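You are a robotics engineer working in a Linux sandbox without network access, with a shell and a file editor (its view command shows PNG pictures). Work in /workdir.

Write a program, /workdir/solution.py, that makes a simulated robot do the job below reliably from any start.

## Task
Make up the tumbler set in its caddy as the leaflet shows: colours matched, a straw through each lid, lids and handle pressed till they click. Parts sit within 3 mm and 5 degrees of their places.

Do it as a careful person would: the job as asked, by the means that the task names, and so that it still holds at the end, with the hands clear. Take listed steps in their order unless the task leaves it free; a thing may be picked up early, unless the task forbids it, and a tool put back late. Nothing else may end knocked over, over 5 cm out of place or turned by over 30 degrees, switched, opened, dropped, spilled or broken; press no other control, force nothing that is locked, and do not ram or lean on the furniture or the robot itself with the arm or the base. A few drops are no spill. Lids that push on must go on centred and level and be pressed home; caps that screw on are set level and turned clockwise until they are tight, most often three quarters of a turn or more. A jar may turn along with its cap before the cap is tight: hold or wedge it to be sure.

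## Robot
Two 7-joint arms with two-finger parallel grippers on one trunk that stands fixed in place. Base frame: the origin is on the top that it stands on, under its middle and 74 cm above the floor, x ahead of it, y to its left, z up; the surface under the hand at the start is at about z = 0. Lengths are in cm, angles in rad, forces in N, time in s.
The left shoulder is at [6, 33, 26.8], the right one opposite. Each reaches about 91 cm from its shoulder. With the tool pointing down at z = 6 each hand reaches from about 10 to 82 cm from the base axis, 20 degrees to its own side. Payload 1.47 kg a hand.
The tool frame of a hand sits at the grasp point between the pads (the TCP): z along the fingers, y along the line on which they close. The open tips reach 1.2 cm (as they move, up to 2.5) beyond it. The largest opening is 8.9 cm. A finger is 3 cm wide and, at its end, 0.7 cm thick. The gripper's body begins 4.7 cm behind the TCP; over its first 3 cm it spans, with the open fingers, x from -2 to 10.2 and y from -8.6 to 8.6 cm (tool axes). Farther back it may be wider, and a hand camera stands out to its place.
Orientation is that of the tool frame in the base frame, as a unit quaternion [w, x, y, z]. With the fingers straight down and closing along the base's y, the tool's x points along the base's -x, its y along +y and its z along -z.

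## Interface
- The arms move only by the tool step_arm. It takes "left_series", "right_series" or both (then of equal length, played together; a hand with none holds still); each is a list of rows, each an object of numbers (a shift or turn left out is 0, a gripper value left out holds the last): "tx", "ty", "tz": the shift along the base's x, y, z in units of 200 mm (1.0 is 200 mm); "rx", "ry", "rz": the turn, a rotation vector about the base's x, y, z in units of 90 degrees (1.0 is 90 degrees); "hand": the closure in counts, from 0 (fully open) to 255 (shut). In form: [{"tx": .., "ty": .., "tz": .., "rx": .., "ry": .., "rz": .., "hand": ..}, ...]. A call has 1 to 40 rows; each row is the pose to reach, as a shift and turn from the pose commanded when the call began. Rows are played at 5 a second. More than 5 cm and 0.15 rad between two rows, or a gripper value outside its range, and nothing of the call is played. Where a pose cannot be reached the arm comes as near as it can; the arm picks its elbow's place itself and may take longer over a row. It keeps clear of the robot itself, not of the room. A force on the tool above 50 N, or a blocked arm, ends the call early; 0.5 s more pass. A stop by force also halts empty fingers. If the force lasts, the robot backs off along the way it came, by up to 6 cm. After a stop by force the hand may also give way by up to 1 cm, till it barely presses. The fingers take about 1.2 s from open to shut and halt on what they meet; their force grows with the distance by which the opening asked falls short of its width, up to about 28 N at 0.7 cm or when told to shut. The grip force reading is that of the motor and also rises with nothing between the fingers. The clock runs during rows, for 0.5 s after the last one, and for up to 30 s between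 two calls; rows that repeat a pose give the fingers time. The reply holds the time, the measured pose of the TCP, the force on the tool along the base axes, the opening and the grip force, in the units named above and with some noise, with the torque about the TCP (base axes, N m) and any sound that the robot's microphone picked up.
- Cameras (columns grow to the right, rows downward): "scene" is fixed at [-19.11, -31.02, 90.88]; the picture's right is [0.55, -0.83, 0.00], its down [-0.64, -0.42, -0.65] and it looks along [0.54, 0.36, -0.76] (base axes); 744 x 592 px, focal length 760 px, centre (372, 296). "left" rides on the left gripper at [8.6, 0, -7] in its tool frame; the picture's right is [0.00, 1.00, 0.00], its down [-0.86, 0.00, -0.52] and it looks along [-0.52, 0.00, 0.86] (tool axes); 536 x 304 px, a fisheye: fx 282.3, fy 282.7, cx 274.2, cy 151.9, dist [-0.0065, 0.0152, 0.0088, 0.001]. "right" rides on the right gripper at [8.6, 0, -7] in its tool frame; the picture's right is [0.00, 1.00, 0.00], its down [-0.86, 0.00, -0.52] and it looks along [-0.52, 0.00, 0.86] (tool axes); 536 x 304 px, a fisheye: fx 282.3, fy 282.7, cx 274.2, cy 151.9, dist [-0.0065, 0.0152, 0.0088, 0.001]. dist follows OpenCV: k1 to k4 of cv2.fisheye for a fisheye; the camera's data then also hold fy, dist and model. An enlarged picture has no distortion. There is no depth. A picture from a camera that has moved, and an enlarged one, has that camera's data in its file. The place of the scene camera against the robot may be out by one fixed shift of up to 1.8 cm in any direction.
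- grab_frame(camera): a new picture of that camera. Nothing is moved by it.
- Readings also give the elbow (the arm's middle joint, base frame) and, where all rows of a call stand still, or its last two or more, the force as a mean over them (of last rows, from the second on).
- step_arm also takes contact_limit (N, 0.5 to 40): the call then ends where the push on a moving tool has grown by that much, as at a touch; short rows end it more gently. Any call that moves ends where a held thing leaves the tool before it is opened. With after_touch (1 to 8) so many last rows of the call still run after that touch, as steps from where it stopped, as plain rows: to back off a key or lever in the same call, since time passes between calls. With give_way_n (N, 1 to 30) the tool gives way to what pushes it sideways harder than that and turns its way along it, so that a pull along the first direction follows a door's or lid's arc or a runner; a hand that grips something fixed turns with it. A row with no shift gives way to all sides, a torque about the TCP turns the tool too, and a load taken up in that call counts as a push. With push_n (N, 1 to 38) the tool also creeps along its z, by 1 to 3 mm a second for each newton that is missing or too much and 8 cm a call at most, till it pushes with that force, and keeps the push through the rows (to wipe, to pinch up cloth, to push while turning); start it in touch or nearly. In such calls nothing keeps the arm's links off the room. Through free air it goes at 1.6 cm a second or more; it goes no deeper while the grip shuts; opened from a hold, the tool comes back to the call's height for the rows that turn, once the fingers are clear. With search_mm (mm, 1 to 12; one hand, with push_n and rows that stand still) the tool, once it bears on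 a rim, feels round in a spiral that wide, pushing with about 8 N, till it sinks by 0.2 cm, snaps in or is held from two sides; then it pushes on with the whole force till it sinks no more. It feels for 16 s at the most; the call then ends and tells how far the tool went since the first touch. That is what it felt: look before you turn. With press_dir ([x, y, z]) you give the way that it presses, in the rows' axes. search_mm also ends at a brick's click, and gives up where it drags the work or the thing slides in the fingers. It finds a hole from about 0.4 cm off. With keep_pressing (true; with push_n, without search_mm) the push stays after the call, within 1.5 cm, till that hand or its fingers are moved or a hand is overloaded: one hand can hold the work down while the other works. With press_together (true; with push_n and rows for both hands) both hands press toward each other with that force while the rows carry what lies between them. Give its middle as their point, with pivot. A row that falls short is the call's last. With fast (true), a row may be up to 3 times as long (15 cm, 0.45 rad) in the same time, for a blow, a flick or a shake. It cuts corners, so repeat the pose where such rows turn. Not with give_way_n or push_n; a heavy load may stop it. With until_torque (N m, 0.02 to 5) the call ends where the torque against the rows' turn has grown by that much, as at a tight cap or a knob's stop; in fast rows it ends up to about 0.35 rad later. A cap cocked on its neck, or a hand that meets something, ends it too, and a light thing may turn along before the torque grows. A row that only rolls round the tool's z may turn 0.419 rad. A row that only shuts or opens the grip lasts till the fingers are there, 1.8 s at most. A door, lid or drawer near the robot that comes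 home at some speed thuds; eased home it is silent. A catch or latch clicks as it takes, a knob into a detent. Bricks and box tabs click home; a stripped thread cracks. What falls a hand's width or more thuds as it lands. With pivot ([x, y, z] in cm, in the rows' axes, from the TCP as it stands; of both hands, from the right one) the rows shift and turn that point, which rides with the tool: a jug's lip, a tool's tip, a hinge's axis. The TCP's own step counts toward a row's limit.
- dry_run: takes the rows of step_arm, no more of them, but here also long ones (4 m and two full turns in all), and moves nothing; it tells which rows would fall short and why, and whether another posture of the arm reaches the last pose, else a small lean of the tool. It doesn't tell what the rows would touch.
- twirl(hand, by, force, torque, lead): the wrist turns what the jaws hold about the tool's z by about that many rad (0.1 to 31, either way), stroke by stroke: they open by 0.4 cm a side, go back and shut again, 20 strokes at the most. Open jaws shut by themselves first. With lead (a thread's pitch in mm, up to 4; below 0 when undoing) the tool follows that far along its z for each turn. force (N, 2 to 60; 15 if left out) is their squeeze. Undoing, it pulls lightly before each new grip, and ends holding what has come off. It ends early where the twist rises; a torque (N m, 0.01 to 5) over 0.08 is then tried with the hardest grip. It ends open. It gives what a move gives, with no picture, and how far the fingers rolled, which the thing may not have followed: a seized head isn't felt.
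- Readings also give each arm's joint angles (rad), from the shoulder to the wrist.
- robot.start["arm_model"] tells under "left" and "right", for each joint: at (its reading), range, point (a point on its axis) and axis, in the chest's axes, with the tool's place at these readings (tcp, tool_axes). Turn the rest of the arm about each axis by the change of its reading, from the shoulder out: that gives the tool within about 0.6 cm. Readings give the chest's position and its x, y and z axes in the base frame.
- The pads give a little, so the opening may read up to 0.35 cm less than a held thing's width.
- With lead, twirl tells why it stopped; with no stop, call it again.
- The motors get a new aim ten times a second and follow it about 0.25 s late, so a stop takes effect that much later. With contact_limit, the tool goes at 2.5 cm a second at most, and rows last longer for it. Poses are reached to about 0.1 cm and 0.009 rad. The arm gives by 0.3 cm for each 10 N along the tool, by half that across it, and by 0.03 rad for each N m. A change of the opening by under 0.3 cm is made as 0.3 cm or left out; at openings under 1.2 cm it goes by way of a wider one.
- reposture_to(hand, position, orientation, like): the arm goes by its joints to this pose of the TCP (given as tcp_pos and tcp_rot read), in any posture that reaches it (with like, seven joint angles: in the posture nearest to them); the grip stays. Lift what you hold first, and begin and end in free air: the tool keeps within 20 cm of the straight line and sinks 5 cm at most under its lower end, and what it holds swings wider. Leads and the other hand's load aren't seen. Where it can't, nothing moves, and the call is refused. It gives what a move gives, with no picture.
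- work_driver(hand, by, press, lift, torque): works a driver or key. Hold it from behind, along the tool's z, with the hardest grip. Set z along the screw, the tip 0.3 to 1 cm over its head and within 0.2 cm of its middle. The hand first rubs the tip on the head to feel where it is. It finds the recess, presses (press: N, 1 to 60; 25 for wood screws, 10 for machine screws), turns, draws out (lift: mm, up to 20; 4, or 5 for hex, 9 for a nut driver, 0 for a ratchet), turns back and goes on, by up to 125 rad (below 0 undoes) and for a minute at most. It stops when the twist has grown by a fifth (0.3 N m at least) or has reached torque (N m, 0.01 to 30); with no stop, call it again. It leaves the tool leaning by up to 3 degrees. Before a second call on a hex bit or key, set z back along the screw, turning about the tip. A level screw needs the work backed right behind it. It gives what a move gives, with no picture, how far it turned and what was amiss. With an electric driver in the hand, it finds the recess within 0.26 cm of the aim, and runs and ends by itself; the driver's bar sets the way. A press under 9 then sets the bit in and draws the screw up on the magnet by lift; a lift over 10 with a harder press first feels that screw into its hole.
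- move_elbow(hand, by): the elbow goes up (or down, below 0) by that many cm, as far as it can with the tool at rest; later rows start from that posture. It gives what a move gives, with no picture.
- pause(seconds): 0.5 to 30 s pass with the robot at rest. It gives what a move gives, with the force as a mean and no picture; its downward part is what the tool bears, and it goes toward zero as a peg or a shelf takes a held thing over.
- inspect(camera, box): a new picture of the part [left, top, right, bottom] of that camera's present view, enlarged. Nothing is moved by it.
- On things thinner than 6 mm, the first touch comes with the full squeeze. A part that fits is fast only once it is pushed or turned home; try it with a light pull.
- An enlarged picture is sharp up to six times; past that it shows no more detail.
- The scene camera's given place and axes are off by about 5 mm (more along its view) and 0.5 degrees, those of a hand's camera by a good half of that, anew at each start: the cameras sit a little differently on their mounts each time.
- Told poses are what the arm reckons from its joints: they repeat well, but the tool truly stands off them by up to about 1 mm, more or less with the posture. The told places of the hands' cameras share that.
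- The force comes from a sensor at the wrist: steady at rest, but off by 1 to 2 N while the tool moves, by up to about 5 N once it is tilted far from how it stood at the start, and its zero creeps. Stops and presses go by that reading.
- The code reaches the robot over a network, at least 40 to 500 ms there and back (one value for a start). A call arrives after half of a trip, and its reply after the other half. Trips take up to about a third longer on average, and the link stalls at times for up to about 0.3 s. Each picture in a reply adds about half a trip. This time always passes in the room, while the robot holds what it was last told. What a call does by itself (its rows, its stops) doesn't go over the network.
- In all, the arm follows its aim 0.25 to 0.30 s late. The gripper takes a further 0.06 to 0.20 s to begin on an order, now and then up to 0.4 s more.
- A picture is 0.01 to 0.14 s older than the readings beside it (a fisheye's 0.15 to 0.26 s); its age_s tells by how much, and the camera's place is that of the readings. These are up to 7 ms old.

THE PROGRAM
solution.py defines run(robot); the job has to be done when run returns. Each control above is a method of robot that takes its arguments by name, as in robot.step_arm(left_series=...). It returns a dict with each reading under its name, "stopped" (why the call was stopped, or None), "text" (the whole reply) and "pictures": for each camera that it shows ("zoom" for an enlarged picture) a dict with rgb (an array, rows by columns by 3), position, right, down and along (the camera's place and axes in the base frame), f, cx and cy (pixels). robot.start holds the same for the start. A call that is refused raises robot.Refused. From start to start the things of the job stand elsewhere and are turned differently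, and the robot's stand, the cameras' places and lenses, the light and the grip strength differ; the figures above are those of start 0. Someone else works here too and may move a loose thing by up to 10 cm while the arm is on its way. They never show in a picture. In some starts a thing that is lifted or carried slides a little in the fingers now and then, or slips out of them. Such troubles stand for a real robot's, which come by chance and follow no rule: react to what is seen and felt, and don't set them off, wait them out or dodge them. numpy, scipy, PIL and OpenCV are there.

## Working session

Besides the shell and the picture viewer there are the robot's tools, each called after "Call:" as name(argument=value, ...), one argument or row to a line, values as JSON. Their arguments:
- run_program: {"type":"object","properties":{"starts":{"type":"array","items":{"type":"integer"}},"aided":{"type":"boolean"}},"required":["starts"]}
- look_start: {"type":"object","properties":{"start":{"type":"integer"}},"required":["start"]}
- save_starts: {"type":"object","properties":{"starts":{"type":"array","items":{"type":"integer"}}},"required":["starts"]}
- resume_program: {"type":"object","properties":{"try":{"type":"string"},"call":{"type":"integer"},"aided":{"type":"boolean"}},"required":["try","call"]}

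Start 0 reads:
time_s: 0.0
left_tcp_pos: [36.0, 15.42, 31.74]
left_tcp_rot: [0.0, 0.0, 1.0, 0.0]
left_force: [0.0, 0.0, 0.0]
left_ft_torque: [0.0, 0.0, 0.0]
left_finger_gap: 8.88
left_grasp_force: 0.1
left_joint angles: [1.073, -0.501, -0.426, 2.21, -0.202, 1.398, -2.41]
left_elbow: [3.2, 42.7, 54.81]
right_tcp_pos: [35.8, -15.87, 36.11]
right_tcp_rot: [0.0, 0.0, 1.0, 0.0]
right_force: [0.0, 0.0, 0.0]
right_ft_torque: [0.0, 0.0, 0.0]
right_finger_gap: 8.88
right_grasp_force: 0.0
right_joint angles: [1.124, -0.51, -0.442, 2.084, -0.211, 1.527, -2.4]
right_elbow: [3.61, -43.11, 54.72]
chest position: [0.0, -0.0, 26.8]
chest axes: [[1.0, 0.0, 0.0], [0.0, 1.0, 0.0], [0.0, 0.0, 1.0]]
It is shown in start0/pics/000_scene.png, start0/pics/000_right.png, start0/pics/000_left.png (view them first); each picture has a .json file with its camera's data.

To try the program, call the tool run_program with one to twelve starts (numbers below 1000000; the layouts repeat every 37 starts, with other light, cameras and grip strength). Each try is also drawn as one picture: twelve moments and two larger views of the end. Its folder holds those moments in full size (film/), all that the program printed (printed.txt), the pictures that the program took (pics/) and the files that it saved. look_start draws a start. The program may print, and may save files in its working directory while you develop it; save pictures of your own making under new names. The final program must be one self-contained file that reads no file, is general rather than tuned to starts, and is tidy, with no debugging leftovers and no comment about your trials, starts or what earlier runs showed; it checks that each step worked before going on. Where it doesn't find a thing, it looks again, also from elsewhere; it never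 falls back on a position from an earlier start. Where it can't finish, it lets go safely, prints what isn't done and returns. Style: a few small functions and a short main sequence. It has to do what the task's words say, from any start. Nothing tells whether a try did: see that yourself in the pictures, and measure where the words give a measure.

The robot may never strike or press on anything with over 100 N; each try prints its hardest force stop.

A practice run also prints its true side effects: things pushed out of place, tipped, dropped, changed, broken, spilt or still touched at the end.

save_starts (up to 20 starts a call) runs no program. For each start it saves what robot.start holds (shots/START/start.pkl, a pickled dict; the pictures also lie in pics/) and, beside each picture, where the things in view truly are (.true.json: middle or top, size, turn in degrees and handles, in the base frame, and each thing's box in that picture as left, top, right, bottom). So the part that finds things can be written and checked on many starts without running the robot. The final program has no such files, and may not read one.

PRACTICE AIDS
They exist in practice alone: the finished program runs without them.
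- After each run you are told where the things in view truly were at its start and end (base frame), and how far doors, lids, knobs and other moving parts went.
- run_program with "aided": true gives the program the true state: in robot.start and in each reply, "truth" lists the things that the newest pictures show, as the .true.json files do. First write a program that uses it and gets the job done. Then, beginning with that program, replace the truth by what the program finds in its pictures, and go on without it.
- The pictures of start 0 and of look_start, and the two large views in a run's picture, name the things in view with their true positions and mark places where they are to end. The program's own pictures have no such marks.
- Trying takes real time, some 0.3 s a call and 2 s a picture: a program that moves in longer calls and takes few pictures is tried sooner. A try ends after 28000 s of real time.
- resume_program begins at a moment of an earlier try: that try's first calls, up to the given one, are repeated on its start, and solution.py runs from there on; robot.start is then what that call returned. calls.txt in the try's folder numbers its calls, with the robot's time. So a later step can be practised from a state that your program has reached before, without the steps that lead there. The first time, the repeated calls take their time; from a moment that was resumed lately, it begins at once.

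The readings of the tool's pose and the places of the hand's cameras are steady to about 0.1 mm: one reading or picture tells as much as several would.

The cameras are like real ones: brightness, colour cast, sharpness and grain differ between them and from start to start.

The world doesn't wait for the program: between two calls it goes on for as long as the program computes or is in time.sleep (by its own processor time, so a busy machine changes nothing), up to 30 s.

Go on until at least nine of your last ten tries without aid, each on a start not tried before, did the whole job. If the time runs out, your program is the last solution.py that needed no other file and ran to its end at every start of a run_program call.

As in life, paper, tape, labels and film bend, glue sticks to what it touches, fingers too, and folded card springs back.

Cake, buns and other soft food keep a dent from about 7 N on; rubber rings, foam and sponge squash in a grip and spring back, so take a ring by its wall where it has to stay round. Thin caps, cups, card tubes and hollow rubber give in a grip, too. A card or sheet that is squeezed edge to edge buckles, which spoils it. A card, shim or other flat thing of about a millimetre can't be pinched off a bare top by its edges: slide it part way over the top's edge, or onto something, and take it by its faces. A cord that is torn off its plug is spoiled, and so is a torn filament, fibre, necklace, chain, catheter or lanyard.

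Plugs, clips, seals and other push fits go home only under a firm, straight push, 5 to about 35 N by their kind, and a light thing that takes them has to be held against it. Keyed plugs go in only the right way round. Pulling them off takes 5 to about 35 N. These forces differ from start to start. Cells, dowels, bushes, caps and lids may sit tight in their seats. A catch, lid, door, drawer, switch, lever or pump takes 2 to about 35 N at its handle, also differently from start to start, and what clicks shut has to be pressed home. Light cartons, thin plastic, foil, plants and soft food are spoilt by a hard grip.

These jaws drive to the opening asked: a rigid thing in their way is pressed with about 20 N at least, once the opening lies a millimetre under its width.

```bash
cd /workdir; ls -laR . | head -50; cat start0/pics/*.json; nproc; free -g; python3 -c "import cv2, numpy, scipy; print(cv2.__version__, numpy.__version__, scipy.__version__)"
```

```text
.:
total 16
drwxr-xr-x  4 agent agent 4096 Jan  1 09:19 .
drwxr-xr-x 22 root  root  4096 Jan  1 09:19 ..
drwxr-xr-x  2 agent agent 4096 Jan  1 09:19 pics
drwxr-xr-x  3 agent agent 4096 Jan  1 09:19 start0

./pics:
total 8
drwxr-xr-x 2 agent agent 4096 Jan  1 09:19 .
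drwxr-xr-x 4 agent agent 4096 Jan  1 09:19 ..

./start0:
total 12
drwxr-xr-x 3 agent agent 4096 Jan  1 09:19 .
drwxr-xr-x 4 agent agent 4096 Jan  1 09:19 ..
drwxr-xr-x 2 agent agent 4096 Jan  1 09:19 pics

./start0/pics:
total 1144
drwxr-xr-x 2 agent agent   4096 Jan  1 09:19 .
drwxr-xr-x 3 agent agent   4096 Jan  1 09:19 ..
-rw-r--r-- 1 agent agent    267 Jan  1  1970 000_left.json
-rw-r--r-- 1 agent agent 230707 Jan  1  1970 000_left.png
-rw-r--r-- 1 agent agent    269 Jan  1  1970 000_right.json
-rw-r--r-- 1 agent agent 227210 Jan  1  1970 000_right.png
-rw-r--r-- 1 agent agent    196 Jan  1  1970 000_scene.json
-rw-r--r-- 1 agent agent 684831 Jan  1  1970 000_scene.png
{"position": [27.43, 15.46, 38.66], "right": [0.0016, 1.0, 0.0005], "down": [0.8558, -0.0016, 0.5174], "along": [0.5174, -0.0004, -0.8558], "f": 282.3, "cx": 274.2, "cy": 151.9, "fy": 282.7, "dist": [-0.0065, 0.0152, 0.0088, 0.001], "model": "fisheye", "age_s": 0.16}{"position": [27.21, -15.98, 43.06], "right": [0.0026, 1.0, 0.0007], "down": [0.8557, -0.0025, 0.5174], "along": [0.5174, -0.0008, -0.8557], "f": 282.3, "cx": 274.2, "cy": 151.9, "fy": 282.7, "dist": [-0.0065, 0.0152, 0.0088, 0.001], "model": "fisheye", "age_s": 0.199}{"position": [-19.11, -31.02, 90.88], "right": [0.5521, -0.8338, 0.0], "down": [-0.6357, -0.4209, -0.647], "along": [0.5395, 0.3572, -0.7625], "f": 759.6, "cx": 372.0, "cy": 296.0, "age_s": 0.029}2
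               total        used        free      shared  buff/cache   available
Mem:               3           0           3           0           0           3
Swap:              0           0           0
4.12.0 2.3.5 1.16.1
```

View /workdir/start0/pics/000_scene.png

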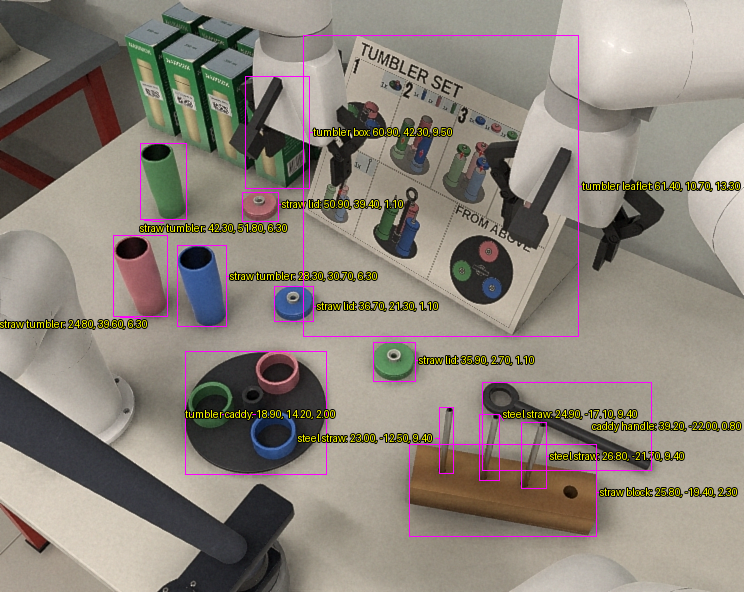

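View /workdir/start0/pics/000_left.png

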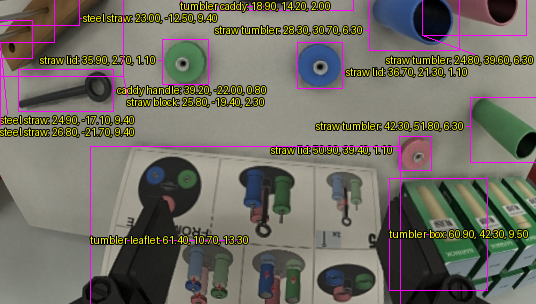

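View /workdir/start0/pics/000_right.png

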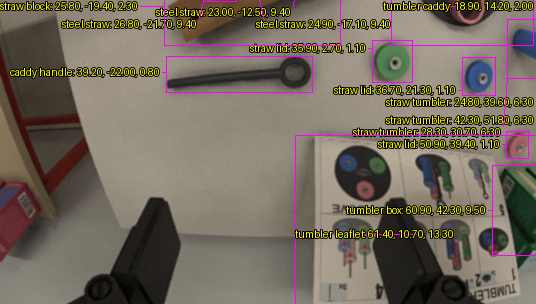

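Call:
save_starts(
  starts=[0,1,2,3,4,5,6,7,8,9,10,11,12,13,14,15,16,17,18,19],
)

```text
shots/0: start.pkl, pics/000_scene.true.json, pics/000_right.true.json, pics/000_left.true.json
shots/1: start.pkl, pics/000_scene.true.json, pics/000_right.true.json, pics/000_left.true.json
shots/2: start.pkl, pics/000_scene.true.json, pics/000_right.true.json, pics/000_left.true.json
shots/3: start.pkl, pics/000_scene.true.json, pics/000_right.true.json, pics/000_left.true.json
shots/4: start.pkl, pics/000_scene.true.json, pics/000_right.true.json, pics/000_left.true.json
shots/5: start.pkl, pics/000_scene.true.json, pics/000_right.true.json, pics/000_left.true.json
shots/6: start.pkl, pics/000_scene.true.json, pics/000_right.true.json, pics/000_left.true.json
shots/7: start.pkl, pics/000_scene.true.json, pics/000_right.true.json, pics/000_left.true.json
shots/8: start.pkl, pics/000_scene.true.json, pics/000_right.true.json, pics/000_left.true.json
shots/9: start.pkl, pics/000_scene.true.json, pics/000_right.true.json, pics/000_left.true.json
shots/10: start.pkl, pics/000_scene.true.json, pics/000_right.true.json, pics/000_left.true.json
shots/11: start.pkl, pics/000_scene.true.json, pics/000_right.true.json, pics/000_left.true.json
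shots/12: start.pkl, pics/000_scene.true.json, pics/000_right.true.json, pics/000_left.true.json
shots/13: start.pkl, pics/000_scene.true.json, pics/000_right.true.json, pics/000_left.true.json
shots/14: start.pkl, pics/000_scene.true.json, pics/000_right.true.json, pics/000_left.true.json
shots/15: start.pkl, pics/000_scene.true.json, pics/000_right.true.json, pics/000_left.true.json
shots/16: start.pkl, pics/000_scene.true.json, pics/000_right.true.json, pics/000_left.true.json
shots/17: start.pkl, pics/000_scene.true.json, pics/000_right.true.json, pics/000_left.true.json
shots/18: start.pkl, pics/000_scene.true.json, pics/000_right.true.json, pics/000_left.true.json
shots/19: start.pkl, pics/000_scene.true.json, pics/000_right.true.json, pics/000_left.true.json
```

Call:
save_starts(
  starts=[20,21,22,23,24,25,26,27,28,29,30,31,32,33,34,35,36],
)

```text
shots/20: start.pkl, pics/000_scene.true.json, pics/000_right.true.json, pics/000_left.true.json
shots/21: start.pkl, pics/000_scene.true.json, pics/000_right.true.json, pics/000_left.true.json
shots/22: start.pkl, pics/000_scene.true.json, pics/000_right.true.json, pics/000_left.true.json
shots/23: start.pkl, pics/000_scene.true.json, pics/000_right.true.json, pics/000_left.true.json
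shots/24: start.pkl, pics/000_scene.true.json, pics/000_right.true.json, pics/000_left.true.json
shots/25: start.pkl, pics/000_scene.true.json, pics/000_right.true.json, pics/000_left.true.json
shots/26: start.pkl, pics/000_scene.true.json, pics/000_right.true.json, pics/000_left.true.json
shots/27: start.pkl, pics/000_scene.true.json, pics/000_right.true.json, pics/000_left.true.json
shots/28: start.pkl, pics/000_scene.true.json, pics/000_right.true.json, pics/000_left.true.json
shots/29: start.pkl, pics/000_scene.true.json, pics/000_right.true.json, pics/000_left.true.json
shots/30: start.pkl, pics/000_scene.true.json, pics/000_right.true.json, pics/000_left.true.json
shots/31: start.pkl, pics/000_scene.true.json, pics/000_right.true.json, pics/000_left.true.json
shots/32: start.pkl, pics/000_scene.true.json, pics/000_right.true.json, pics/000_left.true.json
shots/33: start.pkl, pics/000_scene.true.json, pics/000_right.true.json, pics/000_left.true.json
shots/34: start.pkl, pics/000_scene.true.json, pics/000_right.true.json, pics/000_left.true.json
shots/35: start.pkl, pics/000_scene.true.json, pics/000_right.true.json, pics/000_left.true.json
shots/36: start.pkl, pics/000_scene.true.json, pics/000_right.true.json, pics/000_left.true.json
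```

```bash
cd /workdir; ls -R shots/0; cat shots/0/pics/000_scene.true.json; python3 -c "
import pickle, pprint
d=pickle.load(open('shots/0/start.pkl','rb'))
for k,v in d.items():
    if k=='pictures':
        for c,p in v.items():
            print(c,{a:(b if a!='rgb' else b.shape) for a,b in p.items()})
    else: print(k, repr(v))
"
```

```text
shots/0:
pics
start.pkl

shots/0/pics:
000_left.json
000_left.png
000_left.true.json
000_right.json
000_right.png
000_right.true.json
000_scene.json
000_scene.png
000_scene.true.json
{"time_s": 0.0, "things": [{"name": "tumbler caddy", "centre": [18.9, 14.2, 2.0], "size": [19.2, 19.2, 4.0], "yaw": -85.0, "tilt": 0, "foot_top_z": [0.0, 4.0], "box": [185, 351, 326, 474]}, {"name": "straw tumbler", "centre": [42.3, 51.8, 6.3], "size": [5.0, 5.0, 12.5], "yaw": 105.0, "tilt": 0, "foot_top_z": [0.0, 12.5], "box": [140, 143, 186, 219]}, {"name": "steel straw", "centre": [23.0, -12.5, 9.4], "size": [0.8, 0.8, 17.5], "yaw": -67.0, "tilt": 0, "foot_top_z": [0.6, 18.1], "box": [439, 407, 453, 473]}, {"name": "straw tumbler", "centre": [24.8, 39.6, 6.3], "size": [5.0, 5.0, 12.5], "yaw": -164.0, "tilt": 0, "foot_top_z": [0.0, 12.5], "box": [113, 235, 167, 316]}, {"name": "steel straw", "centre": [24.9, -17.1, 9.4], "size": [0.8, 0.8, 17.5], "yaw": -67.0, "tilt": 0, "foot_top_z": [0.6, 18.1], "box": [479, 414, 499, 480]}, {"name": "straw tumbler", "centre": [28.3, 30.7, 6.3], "size": [5.0, 5.0, 12.5], "yaw": -179.0, "tilt": 0, "foot_top_z": [0.0, 12.5], "box": [177, 245, 226, 326]}, {"name": "steel straw", "centre": [26.8, -21.7, 9.4], "size": [0.8, 0.8, 17.5], "yaw": -67.0, "tilt": 0, "foot_top_z": [0.6, 18.1], "box": [521, 422, 546, 488]}, {"name": "straw lid", "centre": [35.9, 2.7, 1.1], "size": [5.9, 5.9, 2.2], "yaw": 173.0, "tilt": 0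, "foot_top_z": [0.0, 2.2], "box": [373, 342, 415, 381]}, {"name": "straw lid", "centre": [50.9, 39.4, 1.1], "size": [5.9, 5.9, 2.2], "yaw": -123.0, "tilt": 0, "foot_top_z": [0.0, 2.2], "box": [242, 192, 278, 221]}, {"name": "straw lid", "centre": [36.7, 21.3, 1.1], "size": [5.9, 5.9, 2.2], "yaw": 57.0, "tilt": 0, "foot_top_z": [0.0, 2.2], "box": [274, 286, 313, 321]}, {"name": "caddy handle", "centre": [39.2, -22.0, 0.8], "size": [5.0, 1.6, 23.1], "yaw": -176.0, "tilt": 90, "foot_top_z": [0.0, 1.6], "box": [482, 382, 651, 470]}, {"name": "tumbler leaflet", "centre": [61.4, 10.7, 13.3], "size": [42.0, 19.3, 26.5], "yaw": -96.0, "tilt": 0, "foot_top_z": [0.0, 26.5], "box": [303, 35, 578, 336]}, {"name": "straw block", "centre": [25.8, -19.4, 2.3], "size": [22.0, 6.0, 4.5], "yaw": -67.0, "tilt": 0, "foot_top_z": [0.0, 4.5], "box": [409, 444, 596, 536]}, {"name": "tumbler box", "centre": [60.9, 42.3, 9.5], "size": [6.7, 6.9, 19.0], "yaw": -90.0, "tilt": 0, "foot_top_z": [0.0, 19.0], "box": [245, 76, 309, 188]}]}stopped None
text 'time_s: 0.0\nleft_tcp_pos: [36.0, 15.42, 31.74]\nleft_tcp_rot: [0.0, 0.0, 1.0, 0.0]\nleft_force: [0.0, 0.0, 0.0]\nleft_ft_torque: [0.0, 0.0, 0.0]\nleft_finger_gap: 8.88\nleft_grasp_force: 0.1\nleft_joint angles: [1.073, -0.501, -0.426, 2.21, -0.202, 1.398, -2.41]\nleft_elbow: [3.2, 42.7, 54.81]\nright_tcp_pos: [35.8, -15.87, 36.11]\nright_tcp_rot: [0.0, 0.0, 1.0, 0.0]\nright_force: [0.0, 0.0, 0.0]\nright_ft_torque: [0.0, 0.0, 0.0]\nright_finger_gap: 8.88\nright_grasp_force: 0.0\nright_joint angles: [1.124, -0.51, -0.442, 2.084, -0.211, 1.527, -2.4]\nright_elbow: [3.61, -43.11, 54.72]\nchest position: [0.0, -0.0, 26.8]\nchest axes: [[1.0, 0.0, 0.0], [0.0, 1.0, 0.0], [0.0, 0.0, 1.0]]'
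time_s 0.0
left_tcp_pos [36.0, 15.42, 31.74]
left_tcp_rot [0.0, 0.0, 1.0, 0.0]
left_force [0.0, 0.0, 0.0]
left_ft_torque [0.0, 0.0, 0.0]
left_finger_gap 8.88
left_grasp_force 0.1
left_joint angles [1.073, -0.501, -0.426, 2.21, -0.202, 1.398, -2.41]
left_elbow [3.2, 42.7, 54.81]
right_tcp_pos [35.8, -15.87, 36.11]
right_tcp_rot [0.0, 0.0, 1.0, 0.0]
right_force [0.0, 0.0, 0.0]
right_ft_torque [0.0, 0.0, 0.0]
right_finger_gap 8.88
right_grasp_force 0.0
right_joint angles [1.124, -0.51, -0.442, 2.084, -0.211, 1.527, -2.4]
right_elbow [3.61, -43.11, 54.72]
chest position [0.0, -0.0, 26.8]
chest axes [[1.0, 0.0, 0.0], [0.0, 1.0, 0.0], [0.0, 0.0, 1.0]]
scene {'position': array([-19.11, -31.02,  90.88]), 'right': array([ 0.5521, -0.8338,  0.    ]), 'down': array([-0.6357, -0.4209, -0.647 ]), 'along': array([ 0.5395,  0.3572, -0.7625]), 'f': 759.6, 'cx': 372.0, 'cy': 296.0, 'age_s': 0.029, 'rgb': (592, 744, 3)}
right {'position': array([ 27.21, -15.98,  43.06]), 'right': array([2.6e-03, 1.0e+00, 7.0e-04]), 'down': array([ 0.8557, -0.0025,  0.5174]), 'along': array([ 5.174e-01, -8.000e-04, -8.557e-01]), 'f': 282.3, 'cx': 274.2, 'cy': 151.9, 'fy': 282.7, 'dist': array([-0.0065,  0.0152,  0.0088,  0.001 ]), 'model': 'fisheye', 'age_s': 0.199, 'rgb': (304, 536, 3)}
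left {'position': array([27.43, 15.46, 38.66]), 'right': array([1.6e-03, 1.0e+00, 5.0e-04]), 'down': array([ 0.8558, -0.0016,  0.5174]), 'along': array([ 5.174e-01, -4.000e-04, -8.558e-01]), 'f': 282.3, 'cx': 274.2, 'cy': 151.9, 'fy': 282.7, 'dist': array([-0.0065,  0.0152,  0.0088,  0.001 ]), 'model': 'fisheye', 'age_s': 0.16, 'rgb': (304, 536, 3)}
arm_model {'left': {'at': [1.07355, -0.50126, -0.42569, 2.20924, -0.20211, 1.39836, -2.41082], 'range': [[-3.05433, 3.05433], [-2.02458, 2.05949], [-3.05433, 3.05433], [-0.05236, 3.15905], [-3.05433, 3.05433], [-1.65806, 3.10669], [-3.05433, 3.05433]], 'point': [[6.0, 33.0, 0.0], [6.0, 33.0, 0.0], [-0.72, 45.37, 25.7], [3.19, 42.72, 28.0], [30.34, 20.51, 29.61], [30.34, 20.51, 29.61], [36.0, 15.43, 19.91]], 'axis': [[0.0, 0.0, -1.0], [0.8789, 0.477, 0.0], [0.2292, -0.4223, -0.877], [0.6277, 0.7527, -0.1984], [-0.734, 0.6572, 0.1712], [0.667, 0.7451, -0.0006], [0.0001, 0.0007, 1.0]], 'slides': [False, False, False, False, False, False, False], 'tcp': [36.0, 15.42, 4.93], 'tool_axes': [[-1.0, -0.0006, 0.0001], [-0.0006, 1.0, -0.0007], [-0.0001, -0.0007, -1.0]]}, 'right': {'at': [1.12312, -0.50999, -0.44122, 2.08305, -0.21066, 1.52786, -2.4], 'range': [[-3.05433, 3.05433], [-2.02458, 2.05949], [-3.05433, 3.05433], [-0.05236, 3.15905], [-3.05433, 3.05433], [-1.65806, 3.10669], [-3.05433, 3.05433]], 'point': [[6.0, -33.0, 0.0], [6.0, -33.0, 0.0], [-0.19, -45.89, 25.58], [3.62, -43.13, 27.89], [30.2, -20.99, 33.99], [30.2, -20.99, 33.99], [35.8, -15.87, 24.29]], 'axis': [[0.0, 0.0, 1.0], [-0.9015, 0.4328, 0.0], [-0.2113, -0.44, 0.8728], [-0.6538, 0.7274, 0.2085], [0.7369, 0.6747, -0.0432], [-0.6753, 0.7375, -0.0005], [0.0001, -0.0005, -1.0]], 'slides': [False, False, False, False, False, False, False], 'tcp': [35.8, -15.87, 9.31],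 'tool_axes': [[-1.0, 0.0002, -0.0001], [0.0002, 1.0, -0.0005], [0.0001, -0.0005, -1.0]]}}
```

```bash
cd /workdir; mkdir -p tmp; python3 -c "
import cv2, numpy as np
for g in range(4):
    ims=[cv2.imread(f'shots/{i}/pics/000_scene.png') for i in range(g*9,g*9+9)]
    ims=[cv2.resize(im,(620,493),interpolation=cv2.INTER_AREA) for im in ims]
    for i,im in enumerate(ims): cv2.putText(im,str(g*9+i),(5,25),0,0.8,(0,255,255),2)
    cv2.imwrite(f'tmp/sheet{g}.png',np.vstack([np.hstack(ims[r*3:r*3+3]) for r in range(3)]))
"
```

```text
(no output)
```

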